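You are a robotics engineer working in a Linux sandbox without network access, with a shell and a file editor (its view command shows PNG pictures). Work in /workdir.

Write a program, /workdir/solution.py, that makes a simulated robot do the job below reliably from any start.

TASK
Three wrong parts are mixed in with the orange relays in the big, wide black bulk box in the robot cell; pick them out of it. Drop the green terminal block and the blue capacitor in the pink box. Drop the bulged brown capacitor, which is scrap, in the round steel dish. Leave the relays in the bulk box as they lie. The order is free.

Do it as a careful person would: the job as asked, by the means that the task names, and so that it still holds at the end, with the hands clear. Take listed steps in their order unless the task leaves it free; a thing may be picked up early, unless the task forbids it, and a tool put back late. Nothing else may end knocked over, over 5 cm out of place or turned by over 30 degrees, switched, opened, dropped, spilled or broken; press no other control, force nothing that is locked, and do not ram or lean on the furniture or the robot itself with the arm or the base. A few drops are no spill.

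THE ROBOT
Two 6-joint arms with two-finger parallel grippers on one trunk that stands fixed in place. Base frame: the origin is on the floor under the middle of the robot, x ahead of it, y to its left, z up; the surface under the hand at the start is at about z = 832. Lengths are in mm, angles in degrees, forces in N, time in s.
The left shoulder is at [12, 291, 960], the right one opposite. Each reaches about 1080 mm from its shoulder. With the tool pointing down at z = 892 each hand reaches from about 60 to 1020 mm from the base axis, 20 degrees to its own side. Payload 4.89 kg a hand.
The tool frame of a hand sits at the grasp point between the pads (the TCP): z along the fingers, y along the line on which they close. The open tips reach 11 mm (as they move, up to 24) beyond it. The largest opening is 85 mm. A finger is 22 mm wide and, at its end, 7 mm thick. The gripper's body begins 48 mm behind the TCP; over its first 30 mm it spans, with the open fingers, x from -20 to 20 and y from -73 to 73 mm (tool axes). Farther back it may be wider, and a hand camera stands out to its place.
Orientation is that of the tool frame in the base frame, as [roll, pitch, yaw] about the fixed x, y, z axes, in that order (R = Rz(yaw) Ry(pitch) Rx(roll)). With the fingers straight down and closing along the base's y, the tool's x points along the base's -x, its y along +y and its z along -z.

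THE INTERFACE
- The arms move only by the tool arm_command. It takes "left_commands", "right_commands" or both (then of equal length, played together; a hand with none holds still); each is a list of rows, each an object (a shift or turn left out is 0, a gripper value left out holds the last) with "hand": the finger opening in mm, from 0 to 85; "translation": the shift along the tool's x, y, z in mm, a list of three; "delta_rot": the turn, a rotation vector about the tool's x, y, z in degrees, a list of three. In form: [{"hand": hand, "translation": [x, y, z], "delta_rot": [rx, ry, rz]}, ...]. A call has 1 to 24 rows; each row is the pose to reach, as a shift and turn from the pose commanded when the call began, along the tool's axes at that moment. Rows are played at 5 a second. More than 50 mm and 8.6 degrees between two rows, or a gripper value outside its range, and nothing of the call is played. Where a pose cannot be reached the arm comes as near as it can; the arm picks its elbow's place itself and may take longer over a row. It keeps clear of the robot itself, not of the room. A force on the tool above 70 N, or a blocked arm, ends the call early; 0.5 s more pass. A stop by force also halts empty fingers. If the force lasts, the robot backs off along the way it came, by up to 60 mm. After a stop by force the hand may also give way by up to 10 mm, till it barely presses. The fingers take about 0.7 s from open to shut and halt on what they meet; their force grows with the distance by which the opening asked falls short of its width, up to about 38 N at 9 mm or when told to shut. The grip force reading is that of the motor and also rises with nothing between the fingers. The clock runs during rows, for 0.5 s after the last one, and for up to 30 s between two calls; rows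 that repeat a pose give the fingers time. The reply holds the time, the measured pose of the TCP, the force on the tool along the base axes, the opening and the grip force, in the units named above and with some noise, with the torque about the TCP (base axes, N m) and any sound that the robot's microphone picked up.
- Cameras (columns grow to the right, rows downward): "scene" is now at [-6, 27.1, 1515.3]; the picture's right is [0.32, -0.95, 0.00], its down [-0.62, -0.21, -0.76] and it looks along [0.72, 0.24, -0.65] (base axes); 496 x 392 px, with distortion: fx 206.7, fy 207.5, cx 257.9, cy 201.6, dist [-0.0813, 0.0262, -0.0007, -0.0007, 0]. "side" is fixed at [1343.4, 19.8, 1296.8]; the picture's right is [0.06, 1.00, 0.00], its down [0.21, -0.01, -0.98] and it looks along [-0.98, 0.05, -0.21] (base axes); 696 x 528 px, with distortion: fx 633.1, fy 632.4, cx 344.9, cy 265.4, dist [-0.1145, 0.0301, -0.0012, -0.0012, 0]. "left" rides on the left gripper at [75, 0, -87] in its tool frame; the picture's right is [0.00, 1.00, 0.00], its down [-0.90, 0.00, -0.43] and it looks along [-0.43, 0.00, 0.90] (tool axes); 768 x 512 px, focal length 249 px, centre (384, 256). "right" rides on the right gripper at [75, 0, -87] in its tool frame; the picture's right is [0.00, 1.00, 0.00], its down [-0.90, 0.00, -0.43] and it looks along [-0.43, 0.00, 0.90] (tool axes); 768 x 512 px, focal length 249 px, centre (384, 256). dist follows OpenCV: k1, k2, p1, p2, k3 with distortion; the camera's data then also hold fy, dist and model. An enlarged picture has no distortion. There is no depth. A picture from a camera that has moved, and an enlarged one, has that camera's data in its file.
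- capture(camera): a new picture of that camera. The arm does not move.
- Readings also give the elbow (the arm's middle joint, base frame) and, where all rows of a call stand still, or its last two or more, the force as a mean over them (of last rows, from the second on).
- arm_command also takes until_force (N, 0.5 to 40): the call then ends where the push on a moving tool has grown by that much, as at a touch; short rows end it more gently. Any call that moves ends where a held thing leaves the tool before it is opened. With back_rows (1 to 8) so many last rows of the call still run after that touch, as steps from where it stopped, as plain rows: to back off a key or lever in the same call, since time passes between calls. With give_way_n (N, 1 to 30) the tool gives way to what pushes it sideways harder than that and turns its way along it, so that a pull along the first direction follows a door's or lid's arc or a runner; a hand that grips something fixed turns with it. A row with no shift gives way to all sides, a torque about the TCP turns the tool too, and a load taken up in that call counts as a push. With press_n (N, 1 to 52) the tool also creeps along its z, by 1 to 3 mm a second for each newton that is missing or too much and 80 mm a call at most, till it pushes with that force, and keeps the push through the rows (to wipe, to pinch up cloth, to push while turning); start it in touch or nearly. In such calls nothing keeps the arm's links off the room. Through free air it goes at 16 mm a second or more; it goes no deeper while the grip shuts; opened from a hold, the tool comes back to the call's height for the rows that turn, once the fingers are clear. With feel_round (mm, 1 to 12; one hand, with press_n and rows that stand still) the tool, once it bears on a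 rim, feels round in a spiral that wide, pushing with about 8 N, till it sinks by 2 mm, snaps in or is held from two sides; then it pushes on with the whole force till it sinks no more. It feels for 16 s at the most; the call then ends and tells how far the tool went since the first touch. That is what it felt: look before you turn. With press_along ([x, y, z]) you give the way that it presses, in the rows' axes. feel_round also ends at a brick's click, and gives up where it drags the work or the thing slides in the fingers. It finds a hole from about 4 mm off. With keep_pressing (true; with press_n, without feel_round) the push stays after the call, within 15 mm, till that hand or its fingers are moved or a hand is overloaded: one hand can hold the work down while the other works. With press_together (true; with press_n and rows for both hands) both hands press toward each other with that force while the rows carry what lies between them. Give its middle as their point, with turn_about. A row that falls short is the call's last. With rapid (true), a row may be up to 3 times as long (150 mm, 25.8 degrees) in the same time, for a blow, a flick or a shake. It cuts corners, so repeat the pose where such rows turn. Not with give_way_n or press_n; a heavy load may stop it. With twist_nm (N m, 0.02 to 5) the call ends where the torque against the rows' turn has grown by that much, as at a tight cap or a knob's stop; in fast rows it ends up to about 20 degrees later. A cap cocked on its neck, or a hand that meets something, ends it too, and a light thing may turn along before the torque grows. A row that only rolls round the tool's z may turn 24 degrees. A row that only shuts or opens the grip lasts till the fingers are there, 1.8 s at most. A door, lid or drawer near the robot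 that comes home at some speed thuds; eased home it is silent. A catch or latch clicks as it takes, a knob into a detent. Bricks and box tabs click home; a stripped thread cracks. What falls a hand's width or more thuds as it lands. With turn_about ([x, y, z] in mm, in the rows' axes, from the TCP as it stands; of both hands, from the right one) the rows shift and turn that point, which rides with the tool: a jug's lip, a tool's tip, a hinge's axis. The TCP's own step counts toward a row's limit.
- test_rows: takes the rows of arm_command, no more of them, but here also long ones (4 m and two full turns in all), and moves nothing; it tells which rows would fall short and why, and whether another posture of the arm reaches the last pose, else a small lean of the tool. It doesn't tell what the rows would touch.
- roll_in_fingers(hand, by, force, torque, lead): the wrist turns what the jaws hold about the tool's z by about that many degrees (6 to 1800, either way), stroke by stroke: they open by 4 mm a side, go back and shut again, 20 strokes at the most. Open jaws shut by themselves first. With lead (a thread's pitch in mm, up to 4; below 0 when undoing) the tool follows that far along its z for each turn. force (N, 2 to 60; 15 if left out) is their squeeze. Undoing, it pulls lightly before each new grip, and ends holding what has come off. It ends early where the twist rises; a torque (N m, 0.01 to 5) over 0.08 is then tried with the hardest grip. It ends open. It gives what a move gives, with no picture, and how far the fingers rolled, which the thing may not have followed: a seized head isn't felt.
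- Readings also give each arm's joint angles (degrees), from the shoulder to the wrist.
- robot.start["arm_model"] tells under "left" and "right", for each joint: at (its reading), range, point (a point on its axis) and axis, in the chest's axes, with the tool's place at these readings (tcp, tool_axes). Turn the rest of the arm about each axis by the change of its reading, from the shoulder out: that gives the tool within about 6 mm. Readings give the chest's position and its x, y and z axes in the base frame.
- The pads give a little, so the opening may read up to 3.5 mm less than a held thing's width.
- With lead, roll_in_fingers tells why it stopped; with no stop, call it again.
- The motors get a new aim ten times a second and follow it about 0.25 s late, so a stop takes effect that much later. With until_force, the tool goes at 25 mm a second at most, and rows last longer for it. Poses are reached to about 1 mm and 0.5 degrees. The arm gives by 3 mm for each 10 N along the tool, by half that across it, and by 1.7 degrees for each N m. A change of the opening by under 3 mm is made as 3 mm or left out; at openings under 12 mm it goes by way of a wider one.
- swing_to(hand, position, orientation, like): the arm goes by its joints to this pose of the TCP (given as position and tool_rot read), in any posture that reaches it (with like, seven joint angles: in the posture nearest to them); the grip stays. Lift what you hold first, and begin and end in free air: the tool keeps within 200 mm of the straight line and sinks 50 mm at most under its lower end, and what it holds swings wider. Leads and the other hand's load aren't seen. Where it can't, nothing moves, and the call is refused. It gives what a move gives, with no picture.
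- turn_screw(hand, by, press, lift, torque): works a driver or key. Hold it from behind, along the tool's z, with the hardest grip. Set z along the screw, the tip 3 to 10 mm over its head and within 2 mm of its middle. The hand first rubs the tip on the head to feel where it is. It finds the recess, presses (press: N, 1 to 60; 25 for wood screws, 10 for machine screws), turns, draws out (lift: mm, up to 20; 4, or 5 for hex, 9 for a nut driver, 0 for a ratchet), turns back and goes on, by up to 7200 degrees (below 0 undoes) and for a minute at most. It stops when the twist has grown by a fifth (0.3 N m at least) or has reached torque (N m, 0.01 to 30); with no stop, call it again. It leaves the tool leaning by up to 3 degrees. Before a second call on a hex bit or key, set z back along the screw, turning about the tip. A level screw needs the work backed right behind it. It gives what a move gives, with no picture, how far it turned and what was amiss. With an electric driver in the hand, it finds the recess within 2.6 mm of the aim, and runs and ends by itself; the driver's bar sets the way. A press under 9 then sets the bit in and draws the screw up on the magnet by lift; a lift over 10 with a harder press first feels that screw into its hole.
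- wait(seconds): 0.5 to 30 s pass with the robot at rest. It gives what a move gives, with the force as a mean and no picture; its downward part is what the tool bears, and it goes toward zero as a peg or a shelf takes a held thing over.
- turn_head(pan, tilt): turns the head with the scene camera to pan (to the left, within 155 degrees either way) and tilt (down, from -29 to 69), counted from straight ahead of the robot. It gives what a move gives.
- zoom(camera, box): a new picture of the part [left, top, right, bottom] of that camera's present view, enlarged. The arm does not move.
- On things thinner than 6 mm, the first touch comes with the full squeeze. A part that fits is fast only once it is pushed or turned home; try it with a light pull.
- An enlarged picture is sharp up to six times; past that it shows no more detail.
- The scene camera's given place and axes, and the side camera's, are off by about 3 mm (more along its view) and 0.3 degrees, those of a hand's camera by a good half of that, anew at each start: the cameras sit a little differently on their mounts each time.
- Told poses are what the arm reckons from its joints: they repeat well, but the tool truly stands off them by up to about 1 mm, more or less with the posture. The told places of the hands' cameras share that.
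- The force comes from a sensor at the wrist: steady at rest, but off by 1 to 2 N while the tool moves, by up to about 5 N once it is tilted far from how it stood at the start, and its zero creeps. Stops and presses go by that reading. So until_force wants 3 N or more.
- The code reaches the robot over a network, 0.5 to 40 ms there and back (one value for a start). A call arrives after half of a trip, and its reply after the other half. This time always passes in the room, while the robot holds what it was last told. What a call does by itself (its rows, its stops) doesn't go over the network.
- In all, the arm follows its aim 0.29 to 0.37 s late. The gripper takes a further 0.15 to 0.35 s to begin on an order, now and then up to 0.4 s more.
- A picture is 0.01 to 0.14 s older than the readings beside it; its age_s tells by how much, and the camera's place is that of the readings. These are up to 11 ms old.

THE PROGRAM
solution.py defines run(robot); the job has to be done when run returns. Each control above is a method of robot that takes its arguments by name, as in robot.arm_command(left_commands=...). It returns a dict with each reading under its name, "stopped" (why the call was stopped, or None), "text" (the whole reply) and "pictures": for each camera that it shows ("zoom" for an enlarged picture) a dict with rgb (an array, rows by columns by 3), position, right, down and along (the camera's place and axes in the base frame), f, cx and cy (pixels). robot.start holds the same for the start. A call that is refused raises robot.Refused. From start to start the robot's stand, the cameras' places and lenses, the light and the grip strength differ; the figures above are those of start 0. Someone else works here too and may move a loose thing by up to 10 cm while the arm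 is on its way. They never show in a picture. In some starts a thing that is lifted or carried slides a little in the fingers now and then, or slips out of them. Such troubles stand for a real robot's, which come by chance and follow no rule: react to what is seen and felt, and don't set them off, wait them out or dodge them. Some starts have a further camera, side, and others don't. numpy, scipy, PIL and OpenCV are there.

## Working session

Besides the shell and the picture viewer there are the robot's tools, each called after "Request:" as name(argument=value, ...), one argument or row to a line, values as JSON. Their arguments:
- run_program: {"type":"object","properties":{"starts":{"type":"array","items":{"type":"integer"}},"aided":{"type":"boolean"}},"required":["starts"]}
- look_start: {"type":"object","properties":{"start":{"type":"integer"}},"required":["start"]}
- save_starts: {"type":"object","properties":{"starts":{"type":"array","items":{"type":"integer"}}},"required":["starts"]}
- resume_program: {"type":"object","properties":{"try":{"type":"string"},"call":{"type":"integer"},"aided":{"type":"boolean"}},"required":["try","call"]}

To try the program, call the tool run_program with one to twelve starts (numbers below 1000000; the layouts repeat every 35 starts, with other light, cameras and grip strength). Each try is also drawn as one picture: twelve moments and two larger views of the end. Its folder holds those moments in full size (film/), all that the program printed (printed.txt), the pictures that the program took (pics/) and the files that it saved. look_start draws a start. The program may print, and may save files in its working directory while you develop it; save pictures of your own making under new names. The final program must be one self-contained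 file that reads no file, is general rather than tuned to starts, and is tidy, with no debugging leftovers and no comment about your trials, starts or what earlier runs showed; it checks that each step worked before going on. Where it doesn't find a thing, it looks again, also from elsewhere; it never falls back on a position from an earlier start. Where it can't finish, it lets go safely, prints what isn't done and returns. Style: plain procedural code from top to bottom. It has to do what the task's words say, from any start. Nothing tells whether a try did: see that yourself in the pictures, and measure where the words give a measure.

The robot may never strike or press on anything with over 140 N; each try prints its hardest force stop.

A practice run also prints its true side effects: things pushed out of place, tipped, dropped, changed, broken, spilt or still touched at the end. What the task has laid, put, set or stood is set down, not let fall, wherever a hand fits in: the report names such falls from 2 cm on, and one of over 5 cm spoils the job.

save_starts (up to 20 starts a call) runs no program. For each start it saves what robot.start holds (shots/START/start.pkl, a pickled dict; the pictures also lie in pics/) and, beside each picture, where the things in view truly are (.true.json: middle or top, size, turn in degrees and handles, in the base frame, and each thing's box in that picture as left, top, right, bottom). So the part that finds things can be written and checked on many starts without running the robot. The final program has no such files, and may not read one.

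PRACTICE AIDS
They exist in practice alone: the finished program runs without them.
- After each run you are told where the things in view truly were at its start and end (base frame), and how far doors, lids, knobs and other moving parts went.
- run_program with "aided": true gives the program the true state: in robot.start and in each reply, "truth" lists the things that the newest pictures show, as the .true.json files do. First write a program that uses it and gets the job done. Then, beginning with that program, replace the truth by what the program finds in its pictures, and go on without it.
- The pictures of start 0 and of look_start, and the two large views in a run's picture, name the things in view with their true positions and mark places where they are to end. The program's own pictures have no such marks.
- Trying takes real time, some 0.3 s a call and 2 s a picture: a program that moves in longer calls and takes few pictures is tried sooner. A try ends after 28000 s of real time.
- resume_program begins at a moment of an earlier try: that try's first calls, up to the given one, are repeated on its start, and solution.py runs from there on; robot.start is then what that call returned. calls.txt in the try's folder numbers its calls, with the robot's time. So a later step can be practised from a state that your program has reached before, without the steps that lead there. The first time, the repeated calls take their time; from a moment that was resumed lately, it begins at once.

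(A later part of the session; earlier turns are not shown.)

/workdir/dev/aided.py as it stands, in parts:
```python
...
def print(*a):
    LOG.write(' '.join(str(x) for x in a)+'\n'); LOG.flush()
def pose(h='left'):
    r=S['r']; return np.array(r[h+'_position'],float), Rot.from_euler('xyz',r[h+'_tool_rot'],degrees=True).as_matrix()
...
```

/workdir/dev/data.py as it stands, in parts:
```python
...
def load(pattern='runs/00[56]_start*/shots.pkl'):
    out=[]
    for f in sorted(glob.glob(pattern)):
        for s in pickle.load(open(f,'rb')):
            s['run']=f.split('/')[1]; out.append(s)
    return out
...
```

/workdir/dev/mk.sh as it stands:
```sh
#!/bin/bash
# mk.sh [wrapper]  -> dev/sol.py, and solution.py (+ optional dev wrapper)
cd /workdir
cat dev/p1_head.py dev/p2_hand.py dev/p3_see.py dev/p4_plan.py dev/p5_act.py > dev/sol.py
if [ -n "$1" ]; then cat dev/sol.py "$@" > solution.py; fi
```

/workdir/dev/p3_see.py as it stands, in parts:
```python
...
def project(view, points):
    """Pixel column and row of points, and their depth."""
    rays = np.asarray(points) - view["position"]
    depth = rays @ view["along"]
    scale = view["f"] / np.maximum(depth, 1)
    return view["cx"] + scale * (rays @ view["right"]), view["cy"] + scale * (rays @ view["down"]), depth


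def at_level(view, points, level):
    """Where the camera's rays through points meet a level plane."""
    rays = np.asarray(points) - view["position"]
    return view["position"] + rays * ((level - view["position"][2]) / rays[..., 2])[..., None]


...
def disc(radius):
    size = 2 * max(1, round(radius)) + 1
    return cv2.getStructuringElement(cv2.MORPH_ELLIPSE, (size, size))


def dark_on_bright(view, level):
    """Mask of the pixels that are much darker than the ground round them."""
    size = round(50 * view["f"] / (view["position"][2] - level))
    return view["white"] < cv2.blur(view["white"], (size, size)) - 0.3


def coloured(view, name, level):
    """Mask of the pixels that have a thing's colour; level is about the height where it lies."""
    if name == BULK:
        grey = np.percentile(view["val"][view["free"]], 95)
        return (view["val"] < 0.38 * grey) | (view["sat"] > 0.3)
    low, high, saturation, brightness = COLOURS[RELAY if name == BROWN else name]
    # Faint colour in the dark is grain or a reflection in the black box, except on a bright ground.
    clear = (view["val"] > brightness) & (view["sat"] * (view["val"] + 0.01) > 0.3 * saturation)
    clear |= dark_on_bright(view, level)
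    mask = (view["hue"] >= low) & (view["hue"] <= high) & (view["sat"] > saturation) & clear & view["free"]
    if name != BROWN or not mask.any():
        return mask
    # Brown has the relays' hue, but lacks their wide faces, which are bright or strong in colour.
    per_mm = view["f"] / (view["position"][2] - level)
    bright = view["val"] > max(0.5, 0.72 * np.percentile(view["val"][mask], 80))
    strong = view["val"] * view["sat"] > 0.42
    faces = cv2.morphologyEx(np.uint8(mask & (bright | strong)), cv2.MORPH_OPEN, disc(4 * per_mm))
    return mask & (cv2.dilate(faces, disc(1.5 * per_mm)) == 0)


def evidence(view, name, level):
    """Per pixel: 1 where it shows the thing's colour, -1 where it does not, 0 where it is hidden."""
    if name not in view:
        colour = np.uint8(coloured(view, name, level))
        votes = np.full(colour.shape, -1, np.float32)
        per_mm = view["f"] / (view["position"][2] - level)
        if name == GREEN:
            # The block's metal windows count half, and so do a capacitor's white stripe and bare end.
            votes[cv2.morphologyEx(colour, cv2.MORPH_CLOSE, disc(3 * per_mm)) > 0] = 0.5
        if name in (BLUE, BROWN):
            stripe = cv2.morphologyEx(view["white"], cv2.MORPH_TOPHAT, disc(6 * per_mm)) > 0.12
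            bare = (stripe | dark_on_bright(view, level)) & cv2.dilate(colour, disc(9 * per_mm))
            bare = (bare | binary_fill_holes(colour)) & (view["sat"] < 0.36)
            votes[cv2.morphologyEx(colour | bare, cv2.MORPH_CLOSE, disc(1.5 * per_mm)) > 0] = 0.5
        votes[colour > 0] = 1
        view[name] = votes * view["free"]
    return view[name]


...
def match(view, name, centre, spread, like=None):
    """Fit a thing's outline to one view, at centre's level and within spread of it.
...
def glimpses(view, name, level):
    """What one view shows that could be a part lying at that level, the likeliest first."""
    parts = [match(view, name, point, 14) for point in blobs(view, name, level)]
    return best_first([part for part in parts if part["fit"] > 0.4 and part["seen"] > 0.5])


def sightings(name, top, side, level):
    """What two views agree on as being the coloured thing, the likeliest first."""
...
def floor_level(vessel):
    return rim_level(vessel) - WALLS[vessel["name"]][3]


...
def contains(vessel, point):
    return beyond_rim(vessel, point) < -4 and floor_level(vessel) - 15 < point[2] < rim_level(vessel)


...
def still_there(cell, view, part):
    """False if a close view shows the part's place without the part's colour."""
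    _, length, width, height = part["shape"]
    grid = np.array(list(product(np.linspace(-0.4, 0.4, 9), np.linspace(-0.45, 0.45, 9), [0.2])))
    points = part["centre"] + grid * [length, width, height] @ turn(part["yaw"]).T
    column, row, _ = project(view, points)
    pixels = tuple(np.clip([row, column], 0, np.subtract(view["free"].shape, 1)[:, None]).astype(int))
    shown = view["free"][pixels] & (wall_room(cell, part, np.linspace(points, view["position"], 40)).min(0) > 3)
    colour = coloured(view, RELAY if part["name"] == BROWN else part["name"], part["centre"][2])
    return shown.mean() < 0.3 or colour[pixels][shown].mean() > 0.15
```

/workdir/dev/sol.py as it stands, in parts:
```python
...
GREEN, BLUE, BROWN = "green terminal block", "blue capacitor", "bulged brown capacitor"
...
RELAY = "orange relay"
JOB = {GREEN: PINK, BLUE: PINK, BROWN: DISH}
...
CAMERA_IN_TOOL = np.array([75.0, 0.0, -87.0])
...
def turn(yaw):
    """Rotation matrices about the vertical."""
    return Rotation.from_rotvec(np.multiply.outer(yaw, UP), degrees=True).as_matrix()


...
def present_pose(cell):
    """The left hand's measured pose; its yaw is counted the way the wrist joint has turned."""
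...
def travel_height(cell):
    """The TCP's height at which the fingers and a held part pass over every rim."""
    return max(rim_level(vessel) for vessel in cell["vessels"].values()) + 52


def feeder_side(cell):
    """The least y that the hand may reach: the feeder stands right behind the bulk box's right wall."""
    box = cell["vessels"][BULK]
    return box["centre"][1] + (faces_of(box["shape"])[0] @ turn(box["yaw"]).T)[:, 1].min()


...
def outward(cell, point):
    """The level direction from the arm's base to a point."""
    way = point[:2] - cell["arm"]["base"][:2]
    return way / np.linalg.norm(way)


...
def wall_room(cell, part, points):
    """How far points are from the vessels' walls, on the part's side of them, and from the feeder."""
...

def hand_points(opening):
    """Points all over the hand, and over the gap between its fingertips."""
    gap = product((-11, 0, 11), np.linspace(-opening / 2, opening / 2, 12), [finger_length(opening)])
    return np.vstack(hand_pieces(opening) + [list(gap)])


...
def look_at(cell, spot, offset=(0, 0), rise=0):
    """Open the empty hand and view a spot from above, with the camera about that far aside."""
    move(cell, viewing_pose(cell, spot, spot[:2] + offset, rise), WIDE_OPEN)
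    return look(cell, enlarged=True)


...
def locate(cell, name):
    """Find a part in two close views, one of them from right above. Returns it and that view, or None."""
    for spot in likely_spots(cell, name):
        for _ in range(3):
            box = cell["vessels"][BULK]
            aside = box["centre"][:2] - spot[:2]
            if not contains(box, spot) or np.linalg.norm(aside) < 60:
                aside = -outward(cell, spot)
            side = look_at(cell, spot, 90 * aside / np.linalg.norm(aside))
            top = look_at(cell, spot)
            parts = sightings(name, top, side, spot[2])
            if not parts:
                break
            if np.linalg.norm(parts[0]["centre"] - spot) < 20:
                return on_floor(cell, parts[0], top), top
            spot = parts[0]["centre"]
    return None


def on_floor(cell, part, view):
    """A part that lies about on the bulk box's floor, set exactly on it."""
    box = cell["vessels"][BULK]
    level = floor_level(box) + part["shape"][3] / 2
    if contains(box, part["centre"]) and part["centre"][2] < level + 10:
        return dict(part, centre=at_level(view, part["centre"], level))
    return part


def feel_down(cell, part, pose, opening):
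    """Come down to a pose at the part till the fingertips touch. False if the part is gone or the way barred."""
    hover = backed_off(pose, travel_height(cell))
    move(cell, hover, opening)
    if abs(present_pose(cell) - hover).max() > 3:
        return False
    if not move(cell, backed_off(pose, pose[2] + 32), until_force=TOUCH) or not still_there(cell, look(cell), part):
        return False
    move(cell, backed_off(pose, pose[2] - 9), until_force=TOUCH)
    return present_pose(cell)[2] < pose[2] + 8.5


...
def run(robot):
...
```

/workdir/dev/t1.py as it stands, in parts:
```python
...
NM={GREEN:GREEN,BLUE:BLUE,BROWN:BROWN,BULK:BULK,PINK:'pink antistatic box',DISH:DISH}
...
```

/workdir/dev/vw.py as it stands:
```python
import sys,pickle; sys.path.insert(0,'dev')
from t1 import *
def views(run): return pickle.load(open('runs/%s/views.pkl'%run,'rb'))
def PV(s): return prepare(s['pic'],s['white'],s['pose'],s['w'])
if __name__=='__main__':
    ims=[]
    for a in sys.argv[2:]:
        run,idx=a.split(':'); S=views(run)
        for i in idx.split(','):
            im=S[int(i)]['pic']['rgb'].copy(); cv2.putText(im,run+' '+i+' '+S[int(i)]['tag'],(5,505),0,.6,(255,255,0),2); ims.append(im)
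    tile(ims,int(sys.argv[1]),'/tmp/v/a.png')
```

View /tmp/v/a.png

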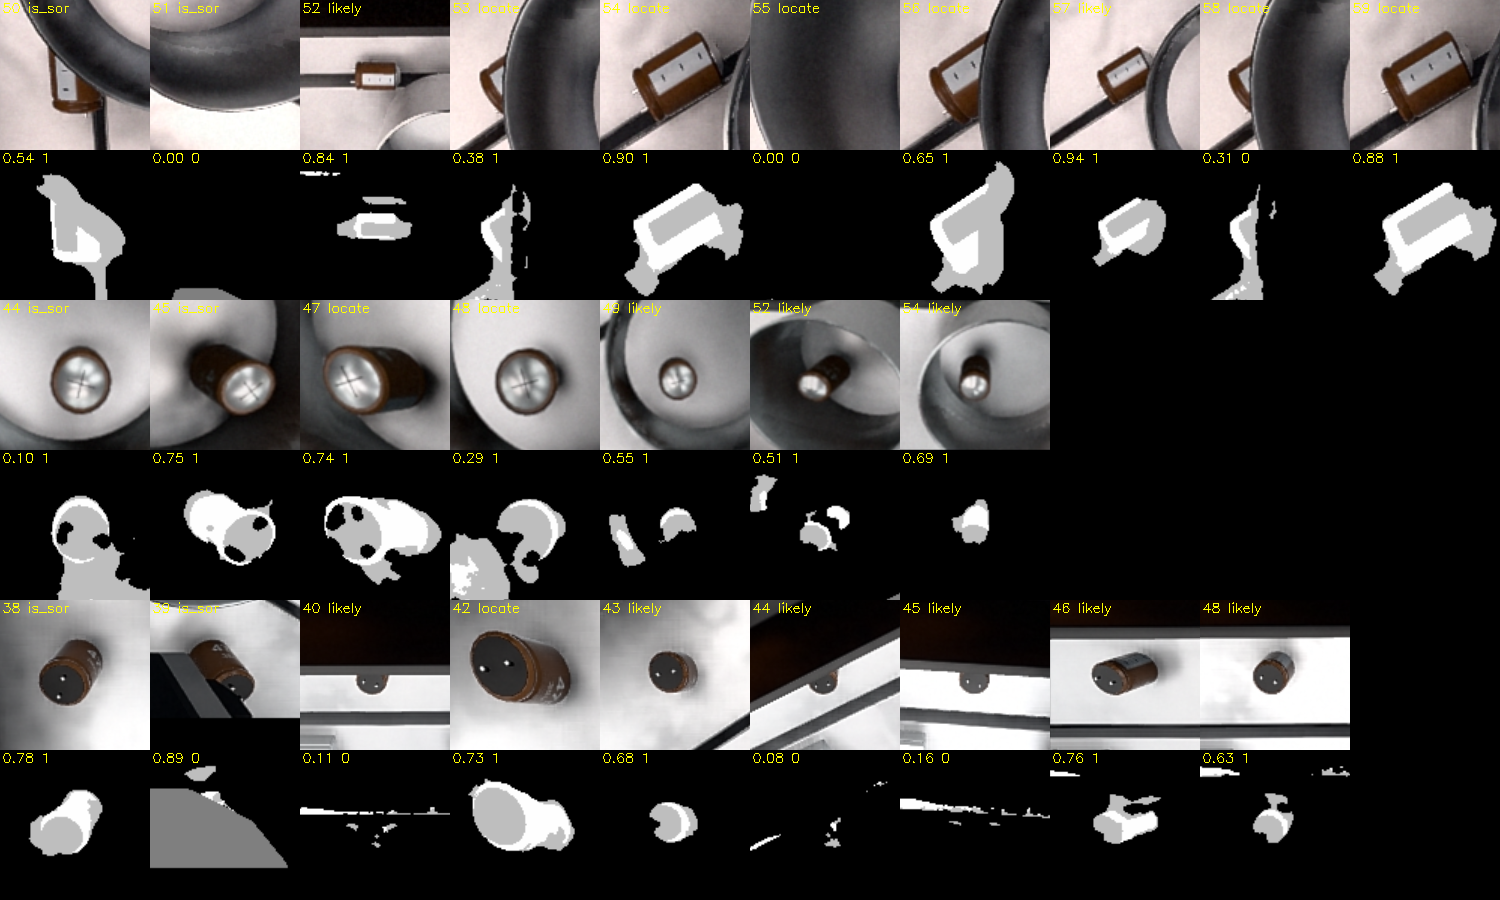

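```bash
cd /workdir && cat > dev/t29.py <<'E'
# whole perception check on stored views: python3 t29.py out.pkl
import sys,os; sys.path.insert(0,'dev')
from vw import *
from multiprocessing import Pool
def target(S,j,log): return log.get(j)
def one(run):
    out=[]; S=views(run.split('/')[1]); who={}; last=None
    for l in open(run+'/log.txt'):
        w=l.split()
        if w[0]=='look': last=int(w[1])
        if w[0] in('glimpses','sightings') and last not in who: who[last]=([n for n in JOB if "'"+n[:5] in l]+[None])[0]
    for j,s in enumerate(S):
        name=who.get(j); T={t['name']:t for t in s['truth']}
        if not name or name not in T: continue
        t=np.array(T[name]['centre'],float); v=PV(s); tag=s['tag'][8:]
        if tag=='locate': c=sightings(name,v,PV(S[j-1]),t[2])
        else: c=glimpses(v,name,t[2])
        if tag=='is_sorted':
            ves=np.array(T[NM[JOB[name]]]['centre'][:2]); inside=lambda p:np.abs(p[:2]-ves).max()<46 and (name!=BROWN or np.linalg.norm(p[:2]-ves)<42)
            out.append((tag,name,run[5:],j,inside(t),max([x['fit'] for x in c if inside(x['centre'])],default=0)))
        else:
            c=[x for x in c if np.linalg.norm(x['centre'][:2]-v['position'][:2])<260]
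            r=[i for i,x in enumerate(c) if np.linalg.norm(x['centre'][:2]-t[:2])<14]
            out.append((tag,name,run[5:],j,r[0] if r else -1,len(c),c[r[0]]['centre']-t if r else (c[0]['centre'],c[0]['fit']) if c else None,c[r[0]]['fit'] if r else 0,t))
    return out
runs=[os.path.dirname(f) for f in sorted(glob.glob('runs/*/views.pkl')) if f[5:8] in ('014','017','018','019','025','026')]
with Pool(2) as p: R=sum(p.map(one,runs,1),[])
pickle.dump(R,open(sys.argv[1],'wb'))
E
cat > dev/t30.py <<'E'
import pickle,sys,numpy as np
np.set_printoptions(precision=1,suppress=True,linewidth=200)
for f in sys.argv[1:]:
    R=pickle.load(open(f,'rb')); print(f)
    s=[r for r in R if r[0]=='is_sorted']
    print(' sorted',len(s),'missed',[(r[2],r[3]) for r in s if r[4] and not r[5]],'FALSE',[(r[2],r[3],round(float(r[5]),2)) for r in s if not r[4] and r[5]])
    for tag in('likely_spots','locate'):
        for n in ('green','blue ','bulge'):
            s=[r for r in R if r[0]==tag and r[1][:5]==n]; E=np.array([r[6] for r in s if r[4]>=0])
            print(' ',tag[:6],n,len(s),'first',sum(r[4]==0 for r in s),'later',sum(r[4]>0 for r in s),'none',sum(r[5]==0 for r in s),'decoy only',sum(r[4]<0 and r[5]>0 for r in s),*(['z',np.percentile(E[:,2],[0,5,50,95,100]),'xy',np.percentile(abs(E[:,:2]).max(1),[50,95,100])] if tag=='locate' else []))
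    print('  stereo decoys',[(r[2],r[3],r[6]) for r in R if r[0]=='locate' and r[4]!=0 and r[5]>0][:6])
E
time python3 dev/t29.py /tmp/new.pkl
```

```text
real	5m1.235s
user	9m44.863s
sys	0m3.017s
```

```bash
cd /workdir && cp dev/p3_see.py /tmp/p3_new.py && cp /tmp/p3_old.py dev/p3_see.py && dev/mk.sh && python3 dev/t29.py /tmp/old.pkl; cp /tmp/p3_new.py dev/p3_see.py; dev/mk.sh; python3 dev/t30.py /tmp/old.pkl /tmp/new.pkl
```

```text
/tmp/old.pkl
 sorted 179 missed [('019_start60', 19), ('026_start106', 44), ('026_start106', 45)] FALSE []
  likely green 121 first 80 later 0 none 41 decoy only 0
  likely blue  140 first 97 later 0 none 43 decoy only 0
  likely bulge 190 first 101 later 0 none 84 decoy only 5
  locate green 106 first 98 later 0 none 8 decoy only 0 z [-5.4 -4.6  1.2  4.3  9.1] xy [1.7 3.3 6.1]
  locate blue  110 first 105 later 0 none 5 decoy only 0 z [-10.6  -7.   -2.3   3.2   8.7] xy [2.4 4.2 5.2]
  locate bulge 105 first 82 later 0 none 23 decoy only 0 z [-10.9  -9.6  -1.9   3.5   6.3] xy [1.8 4.5 5.6]
  stereo decoys []
/tmp/new.pkl
 sorted 179 missed [('026_start106', 44)] FALSE []
  likely green 121 first 80 later 0 none 41 decoy only 0
  likely blue  140 first 97 later 0 none 43 decoy only 0
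  likely bulge 190 first 121 later 0 none 54 decoy only 15
  locate green 106 first 98 later 0 none 8 decoy only 0 z [-5.9 -4.8  1.2  4.7  9.1] xy [1.7 3.3 5.9]
  locate blue  110 first 103 later 0 none 6 decoy only 1 z [-19.9  -7.6  -2.7   4.1   5.7] xy [2.4 4.4 7.4]
  locate bulge 105 first 82 later 0 none 23 decoy only 0 z [-10.4  -9.6  -1.8   2.4   3.8] xy [1.9 4.8 6. ]
  stereo decoys [('026_start110', 33, (array([854.2, 360.7, 886.5]), np.float64(0.6713634479900539)))]
```

```bash
cd /workdir && python3 - <<'E'
p='dev/p3_see.py'; s=open(p).read()
old=s[s.index('    # Faint colour in the dark is grain'):s.index('def evidence(')]
s=s.replace(old,'''    tinted = (view["hue"] >= low) & (view["hue"] <= high) & (view["sat"] > saturation) & view["free"]
    mask = tinted & (view["val"] > brightness) & (view["sat"] * (view["val"] + 0.01) > 0.3 * saturation)
    if name != BROWN or not mask.any():
        return mask
    # Brown has the relays' hue, but lacks their wide faces, which are bright or strong in colour.
    per_mm = view["f"] / (view["position"][2] - level)
    bright = view["val"] > max(0.5, 0.72 * np.percentile(view["val"][mask], 80))
    strong = view["val"] * view["sat"] > 0.42
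    faces = cv2.morphologyEx(np.uint8(mask & (bright | strong)), cv2.MORPH_OPEN, disc(4 * per_mm))
    return (mask | tinted & dark_on_bright(view, level)) & (cv2.dilate(faces, disc(1.5 * per_mm)) == 0)


''')
s=s.replace('"""Mask of the pixels that are much darker than the ground round them."""','"""Mask of what is much darker than the ground round it, as the brown part is on bright steel."""')
old=s[s.index('            stripe = cv2.morphologyEx('):s.index('        votes[colour > 0] = 1')]
s=s.replace(old,'''            bare = cv2.morphologyEx(view["white"], cv2.MORPH_TOPHAT, disc(6 * per_mm)) > 0.12
            bare |= dark_on_bright(view, level) & (name == BROWN)
            bare = (bare & cv2.dilate(colour, disc(9 * per_mm)) | binary_fill_holes(colour)) & (view["sat"] < 0.36)
            votes[cv2.morphologyEx(colour | bare, cv2.MORPH_CLOSE, disc(1.5 * per_mm)) > 0] = 0.5
''')
s=s.replace('''    colour = coloured(view, RELAY if part["name"] == BROWN else part["name"], part["centre"][2])
''','''    colour = evidence(view, part["name"], part["centre"][2]) > 0
    colour |= coloured(view, RELAY, part["centre"][2]) & (part["name"] == BROWN)
''')
open(p,'w').write(s)

p='dev/p4_plan.py'; s=open(p).read()
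s=s.replace('''def hand_points(opening):''','''def open_side(cell, spot):
    """How far aside of a spot to hold the camera: away from the walls, else toward the robot."""
    ways = 90 * turn(np.arange(0, 360, 30))[..., 0]
    cameras = np.append(spot[:2], travel_height(cell) - CAMERA_IN_TOOL[2]) + ways
    room = np.minimum(wall_room(cell, {"centre": spot}, np.linspace(spot, cameras, 40)), 30).mean(0)
    return ways[(room - 0.01 * ways[:, :2] @ outward(cell, spot)).argmax(), :2]


def hand_points(opening):''')
open(p,'w').write(s)

p='dev/p5_act.py'; s=open(p).read()
old=s[s.index('            box = cell["vessels"][BULK]\n            aside'):s.index('            top = look_at(cell, spot)')]
s=s.replace(old,'''            side = look_at(cell, spot, open_side(cell, spot))
''')
old=s[s.index('def on_floor'):s.index('def feel_down')]
s=s.replace(old,'''def on_floor(cell, part, view):
    """A part set on the level of the bulk box's floor, if it lies about on it or seems sunk into the table."""
    box = cell["vessels"][BULK]
    level = floor_level(box) + part["shape"][3] / 2
    if -25 < part["centre"][2] - level < (10 if contains(box, part["centre"]) else 0):
        return dict(part, centre=at_level(view, part["centre"], level))
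    return part


''')
s=s.replace('''    return present_pose(cell)[2] < pose[2] + 8.5
''','''    # Among the relays an early touch may be on one of them; elsewhere the ground's height is less sure.
    return present_pose(cell)[2] < pose[2] + (8.5 if contains(cell["vessels"][BULK], part["centre"]) else 13)
''')
open(p,'w').write(s)
E
dev/mk.sh dev/w_log.py; awk 'length>120' dev/sol.py
cat > dev/t31.py <<'E'
# still_there shares, old rule vs new rule, and side directions
import sys,os,re; sys.path.insert(0,'dev')
from vw import *
from multiprocessing import Pool
def one(run):
    out=[]; S=views(run.split('/')[1]); part=None
    for l in open(run+'/log.txt'):
        m=re.match(r"\s*locate \['(.....)'\] -> \[<..... (\(.*?\)) \[(.*?)\] yaw (\S+)",l)
        if m: part=dict(name=[n for n in JOB if n[:5]==m[1]][0],shape=eval(m[2]),centre=np.array(m[3].split(),float),yaw=float(m[4]))
        w=l.split()
        if w[0]=='look' and w[2].startswith('feel_down'):
            s=S[int(w[1])]; v=PV(s); t=np.array([t for t in s['truth'] if t['name']==part['name']][0]['centre'])
            _,length,width,height=part['shape']
            grid=np.array(list(product(np.linspace(-0.4,0.4,9),np.linspace(-0.45,0.45,9),[0.2])))
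            u,r,_=project(v,part['centre']+grid*[length,width,height]@turn(part['yaw']).T)
            px=tuple(np.clip([r,u],0,np.subtract(v['free'].shape,1)[:,None]).astype(int)); sh=v['free'][px]
            if sh.mean()<.3: continue
            a=coloured(v,RELAY if part['name']==BROWN else part['name'],part['centre'][2]); b=a|(evidence(v,part['name'],part['centre'][2])>0)
            out.append((np.linalg.norm(t[:2]-part['centre'][:2]),a[px][sh].mean(),b[px][sh].mean()))
    return out
with Pool(2) as p: A=np.array(sum(p.map(one,[os.path.dirname(f) for f in sorted(glob.glob('runs/*/views.pkl')) if f[5:8]>='011'],1),[]))
np.set_printoptions(precision=2)
k=A[:,0]<10; print('there',k.sum(),'old',np.sort(A[k,1])[:6],'new',np.sort(A[k,2])[:6]); print('moved',A[~k].T)
E
python3 dev/t31.py; for s in 105 106 108 111; do awk '/sort_part .*blue.*True/{f=1} f' runs/026_start$s/log.txt | grep -A2 "INJ" | grep "#" | cut -c1-20 | head -1; done
```

```text
there 278 old [0. 0. 0. 0. 0. 0.] new [0. 0. 0. 0. 0. 0.]
moved [[29.18 29.47 74.4  90.37 42.56 26.46 59.62 54.33 75.57 89.62]
 [ 0.    0.    0.    0.    0.    0.04  0.    0.    0.    0.  ]
 [ 0.    0.    0.    0.    0.    0.09  0.    0.    0.    0.  ]]
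    #162 t342 3 rows
    #107 t222 3 rows
    #123 t239 4 rows
    #213 t378 3 rows
```

```bash
cd /workdir && python3 - <<'E'
s=open('dev/t31.py').read()
s=s.replace("b[px][sh].mean()))\n","b[px][sh].mean(),-1,int(run[5:8]),int(run.split('start')[1]),int(w[1]))); fresh=True\n        if w[0]=='still_there' and fresh: out[-1]=out[-1][:3]+('True' in l,)+out[-1][4:]; fresh=False\n").replace("part=None","part=None; fresh=False")
s+="\nnp.set_printoptions(suppress=True); print(A[k&((A[:,2]<0.3)|(A[:,3]==0))])\n"
open('dev/t31.py','w').write(s)
E
python3 dev/t31.py | tail -n +5
```

```text
 [  0.     0.     0.     0.     0.     0.     0.     1.     0.     0.  ]
 [ 11.    11.    11.    14.    17.    17.    18.    18.    26.    26.  ]
 [ 14.    25.     8.    37.    45.    52.    56.    59.   108.   110.  ]
 [  7.     5.    11.    64.     5.     5.     5.    10.    17.    20.  ]]
[[  1.06   0.     0.     1.    11.     8.    15.  ]
 [  1.48   0.     0.     0.    14.    37.    59.  ]
 [  0.78   0.     0.     0.    14.    37.    69.  ]
 [  1.46   0.     0.     0.    14.    37.    74.  ]
 [  1.24   0.     0.     0.    14.    37.    79.  ]
 [  0.63   0.     0.     0.    14.    37.    84.  ]
 [  3.38   0.     0.25   0.    14.    38.    64.  ]
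 [  3.18   0.     0.3    0.    14.    38.    69.  ]
 [  2.95   0.01   0.36   0.    14.    38.    85.  ]
 [  3.01   0.     0.27   0.    14.    38.    90.  ]
 [  3.05   0.     0.     0.    14.    38.    95.  ]
 [  2.97   0.     0.35   0.    14.    38.   100.  ]
 [  3.29   0.     0.     0.    14.    38.   105.  ]
 [  2.97   0.     0.38   0.    14.    38.   110.  ]
 [  3.36   0.     0.     0.    14.    38.   115.  ]
 [  3.55   0.     0.38   0.    14.    38.   120.  ]
 [  2.98   0.     0.     1.    14.    39.    35.  ]
 [  2.68   0.     0.     1.    14.    39.    39.  ]
 [  2.87   0.04   0.06   1.    14.    39.    47.  ]
 [  2.55   0.     0.     1.    18.    56.    39.  ]
 [  1.8    0.28   0.28   1.    18.    57.    37.  ]
 [  1.12   0.     0.     1.    18.    58.    21.  ]
 [  1.49   0.     0.     1.    18.    58.    32.  ]
 [  2.4    0.     0.     1.    18.    60.    12.  ]
 [  2.69   0.01   0.01   1.    20.    60.    17.  ]
 [  0.71   0.2    0.2    1.    25.    57.    17.  ]
 [  1.86   0.     0.     1.    26.   105.    15.  ]
 [  1.72   0.     0.     1.    26.   106.    14.  ]
 [  0.58   0.     0.     1.    26.   106.    26.  ]
 [  1.49   0.14   0.67   0.    26.   106.    38.  ]
 [  1.1    0.     0.     1.    26.   107.    14.  ]
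 [  1.     0.     0.     1.    26.   108.    11.  ]
 [  0.71   0.     0.     1.    26.   108.    25.  ]
 [  3.75   0.     0.     1.    26.   109.    26.  ]
 [  1.22   0.     0.     1.    26.   114.    58.  ]]
```

Request:
resume_program(
  try="026_start105",
  call=162,
  aided=true,
)

```text
start 105: the program ran to its end; ended at 746 s after 209 calls; force stops 0; side effects: none; picture: runs/027_start105/film.png
truly, at the start (base frame, mm): green terminal block middle [680.0, -70.0, 946.0], turned 90.0 degrees; pink antistatic box middle [758.0, 228.0, 988.0], turned 90.0 degrees; blue capacitor middle [634.0, -110.0, 949.0], turned 90.0 degrees; bulged brown capacitor middle [689.0, -135.0, 949.0], turned 90.0 degrees; steel dish middle [620.0, 100.0, 969.0], turned 90.0 degrees; orange relay middle [600.0, -205.0, 947.0], turned 171.0 degrees; orange relay middle [661.0, -209.0, 947.0], turned -113.0 degrees; orange relay middle [595.0, -43.0, 947.0], turned 4.0 degrees; orange relay middle [698.0, -202.0, 947.0], turned -75.0 degrees; black bulk box middle [700.0, -125.0, 978.0], turned 90.0 degrees
truly, at the end (base frame, mm): green terminal block middle [797.0, 228.0, 973.0], turned -90.0 degrees; pink antistatic box middle [758.0, 228.0, 988.0], turned 90.0 degrees; blue capacitor middle [781.0, 228.0, 973.0], turned 8.0 degrees; bulged brown capacitor middle [636.0, 84.0, 964.0], turned 113.0 degrees; steel dish middle [619.0, 99.0, 969.0], turned 91.0 degrees; white frame tray middle [870.0, 385.0, 954.0], turned 90.0 degrees; narrow white tray middle [870.0, 150.0, 953.0], turned 90.0 degrees; orange relay middle [741.0, -43.0, 947.0], turned -155.0 degrees; orange relay middle [794.0, -53.0, 947.0], turned 148.0 degrees;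 orange relay middle [743.0, -80.0, 947.0], turned -89.0 degrees; orange relay middle [595.0, -43.0, 947.0], turned 4.0 degrees; white stacking tray middle [875.0, 677.0, 986.0], turned 90.0 degrees; white stacking tray middle [875.0, 676.0, 972.0], turned 90.0 degrees; white stacking tray middle [875.0, 677.0, 959.0], turned 90.0 degrees; orange relay middle [790.0, -101.0, 947.0], turned 177.0 degrees; white stacking tray middle [875.0, 676.0, 946.0], turned 90.0 degrees
Not done: the green terminal block is not seen in the pink box.
```

Request:
resume_program(
  try="026_start108",
  call=123,
  aided=true,
)

```text
start 108: the program ran to its end; ended at 334 s after 53 calls; force stops 0; side effects: none; picture: runs/028_start108/film.png
truly, at the start (base frame, mm): green terminal block middle [680.0, -70.0, 946.0], turned 90.0 degrees; pink antistatic box middle [758.0, 228.0, 988.0], turned 90.0 degrees; blue capacitor middle [634.0, -110.0, 949.0], turned 90.0 degrees; bulged brown capacitor middle [689.0, -135.0, 949.0], turned 90.0 degrees; steel dish middle [620.0, 100.0, 969.0], turned 90.0 degrees; orange relay middle [595.0, -43.0, 947.0], turned 4.0 degrees; orange relay middle [600.0, -205.0, 947.0], turned 171.0 degrees
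truly, at the end (base frame, mm): green terminal block middle [773.0, 227.0, 972.0], turned 0.0 degrees; pink antistatic box middle [758.0, 228.0, 988.0], turned 90.0 degrees; blue capacitor middle [731.0, 226.0, 979.0], turned 111.0 degrees; bulged brown capacitor middle [617.0, 98.0, 962.0], turned 73.0 degrees; steel dish middle [620.0, 100.0, 969.0], turned 90.0 degrees; orange relay middle [739.0, -40.0, 947.0], turned -152.0 degrees; orange relay middle [596.0, -42.0, 947.0], turned 4.0 degrees; narrow white tray middle [870.0, 150.0, 953.0], turned 90.0 degrees; orange relay middle [794.0, -53.0, 947.0], turned 148.0 degrees; orange relay middle [743.0, -80.0, 947.0], turned -89.0 degrees; black bulk box middle [700.0, -125.0, 978.0], turned 90.0 degrees; orange relay middle [790.0, -101.0, 947.0], turned 177.0 degrees; orange relay middle [785.0, -147.0, 947.0], turned -112.0 degrees; orange relay middle [754.0, -171.0, 947.0], turned -98.0 degrees; orange relay middle [724.0, -182.0, 947.0], turned 96.0 degrees; orange relay middle [805.0, -179.0, 947.0], turned 64.0 degrees
All three parts are sorted.
```

Request:
resume_program(
  try="026_start111",
  call=213,
  aided=true,
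)

```text
start 111: the program ran to its end; ended at 490 s after 62 calls; force stops 0; side effects: none; picture: runs/029_start111/film.png
truly, at the start (base frame, mm): green terminal block middle [680.0, -70.0, 946.0], turned 90.0 degrees; pink antistatic box middle [758.0, 228.0, 988.0], turned 90.0 degrees; blue capacitor middle [634.0, -110.0, 949.0], turned 90.0 degrees; bulged brown capacitor middle [689.0, -135.0, 949.0], turned 90.0 degrees; steel dish middle [620.0, 100.0, 969.0], turned 90.0 degrees
truly, at the end (base frame, mm): green terminal block middle [773.0, 226.0, 972.0], turned 90.0 degrees; pink antistatic box middle [758.0, 228.0, 988.0], turned 91.0 degrees; blue capacitor middle [732.0, 226.0, 979.0], turned -98.0 degrees; bulged brown capacitor middle [620.0, 99.0, 957.0], turned -160.0 degrees; steel dish middle [620.0, 100.0, 969.0], turned 90.0 degrees; orange relay middle [739.0, -40.0, 947.0], turned -152.0 degrees; orange relay middle [595.0, -43.0, 947.0], turned 4.0 degrees; orange relay middle [794.0, -53.0, 947.0], turned 148.0 degrees; narrow white tray middle [872.0, 150.0, 953.0], turned 90.0 degrees; orange relay middle [743.0, -80.0, 947.0], turned -89.0 degrees; black bulk box middle [700.0, -125.0, 978.0], turned 90.0 degrees; orange relay middle [790.0, -101.0, 947.0], turned 177.0 degrees; orange relay middle [785.0, -147.0, 947.0], turned -112.0 degrees; orange relay middle [754.0, -171.0, 947.0], turned -98.0 degrees; orange relay middle [724.0, -182.0, 947.0], turned 96.0 degrees; orange relay middle [805.0, -179.0, 947.0], turned 64.0 degrees
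All three parts are sorted.
```

```bash
cd /workdir; ls; ls runs | tail -20; cat dev/mk.sh; cat dev/brief.sh; wc -l dev/p*.py solution.py
```

```text
__pycache__
dev
pics
runs
shots
solution.py
start0
021_start79
021_start80
021_start82
022_start76
023_start76
024_start76
025_start57
026_start105
026_start106
026_start107
026_start108
026_start109
026_start110
026_start111
026_start112
026_start113
026_start114
027_start105
028_start108
029_start111
#!/bin/bash
# mk.sh [wrapper]  -> dev/sol.py, and solution.py (+ optional dev wrapper)
cd /workdir
cat dev/p1_head.py dev/p2_hand.py dev/p3_see.py dev/p4_plan.py dev/p5_act.py > dev/sol.py
if [ -n "$1" ]; then cat dev/sol.py "$@" > solution.py; fi
#!/bin/bash
for d in "$@"; do echo "== $d"; grep -E "^   (vessels_in|locate|plan_|still_there  -> False|pick  -> False|is_sorted.*False|sightings.*\[\]|seen_again.*None)|held|blocked|truth|INJ|sort_part" $d/log.txt | grep -v "truth white\|truth narrow" | sed -e "s/('[a-z]*', [0-9, ]*) //g" -e 's/  */ /g' | cut -c1-${W:-200}; done
   57 dev/p1_head.py
  100 dev/p2_hand.py
  324 dev/p3_see.py
  177 dev/p4_plan.py
  276 dev/p5_act.py
  989 solution.py
 1923 total
```

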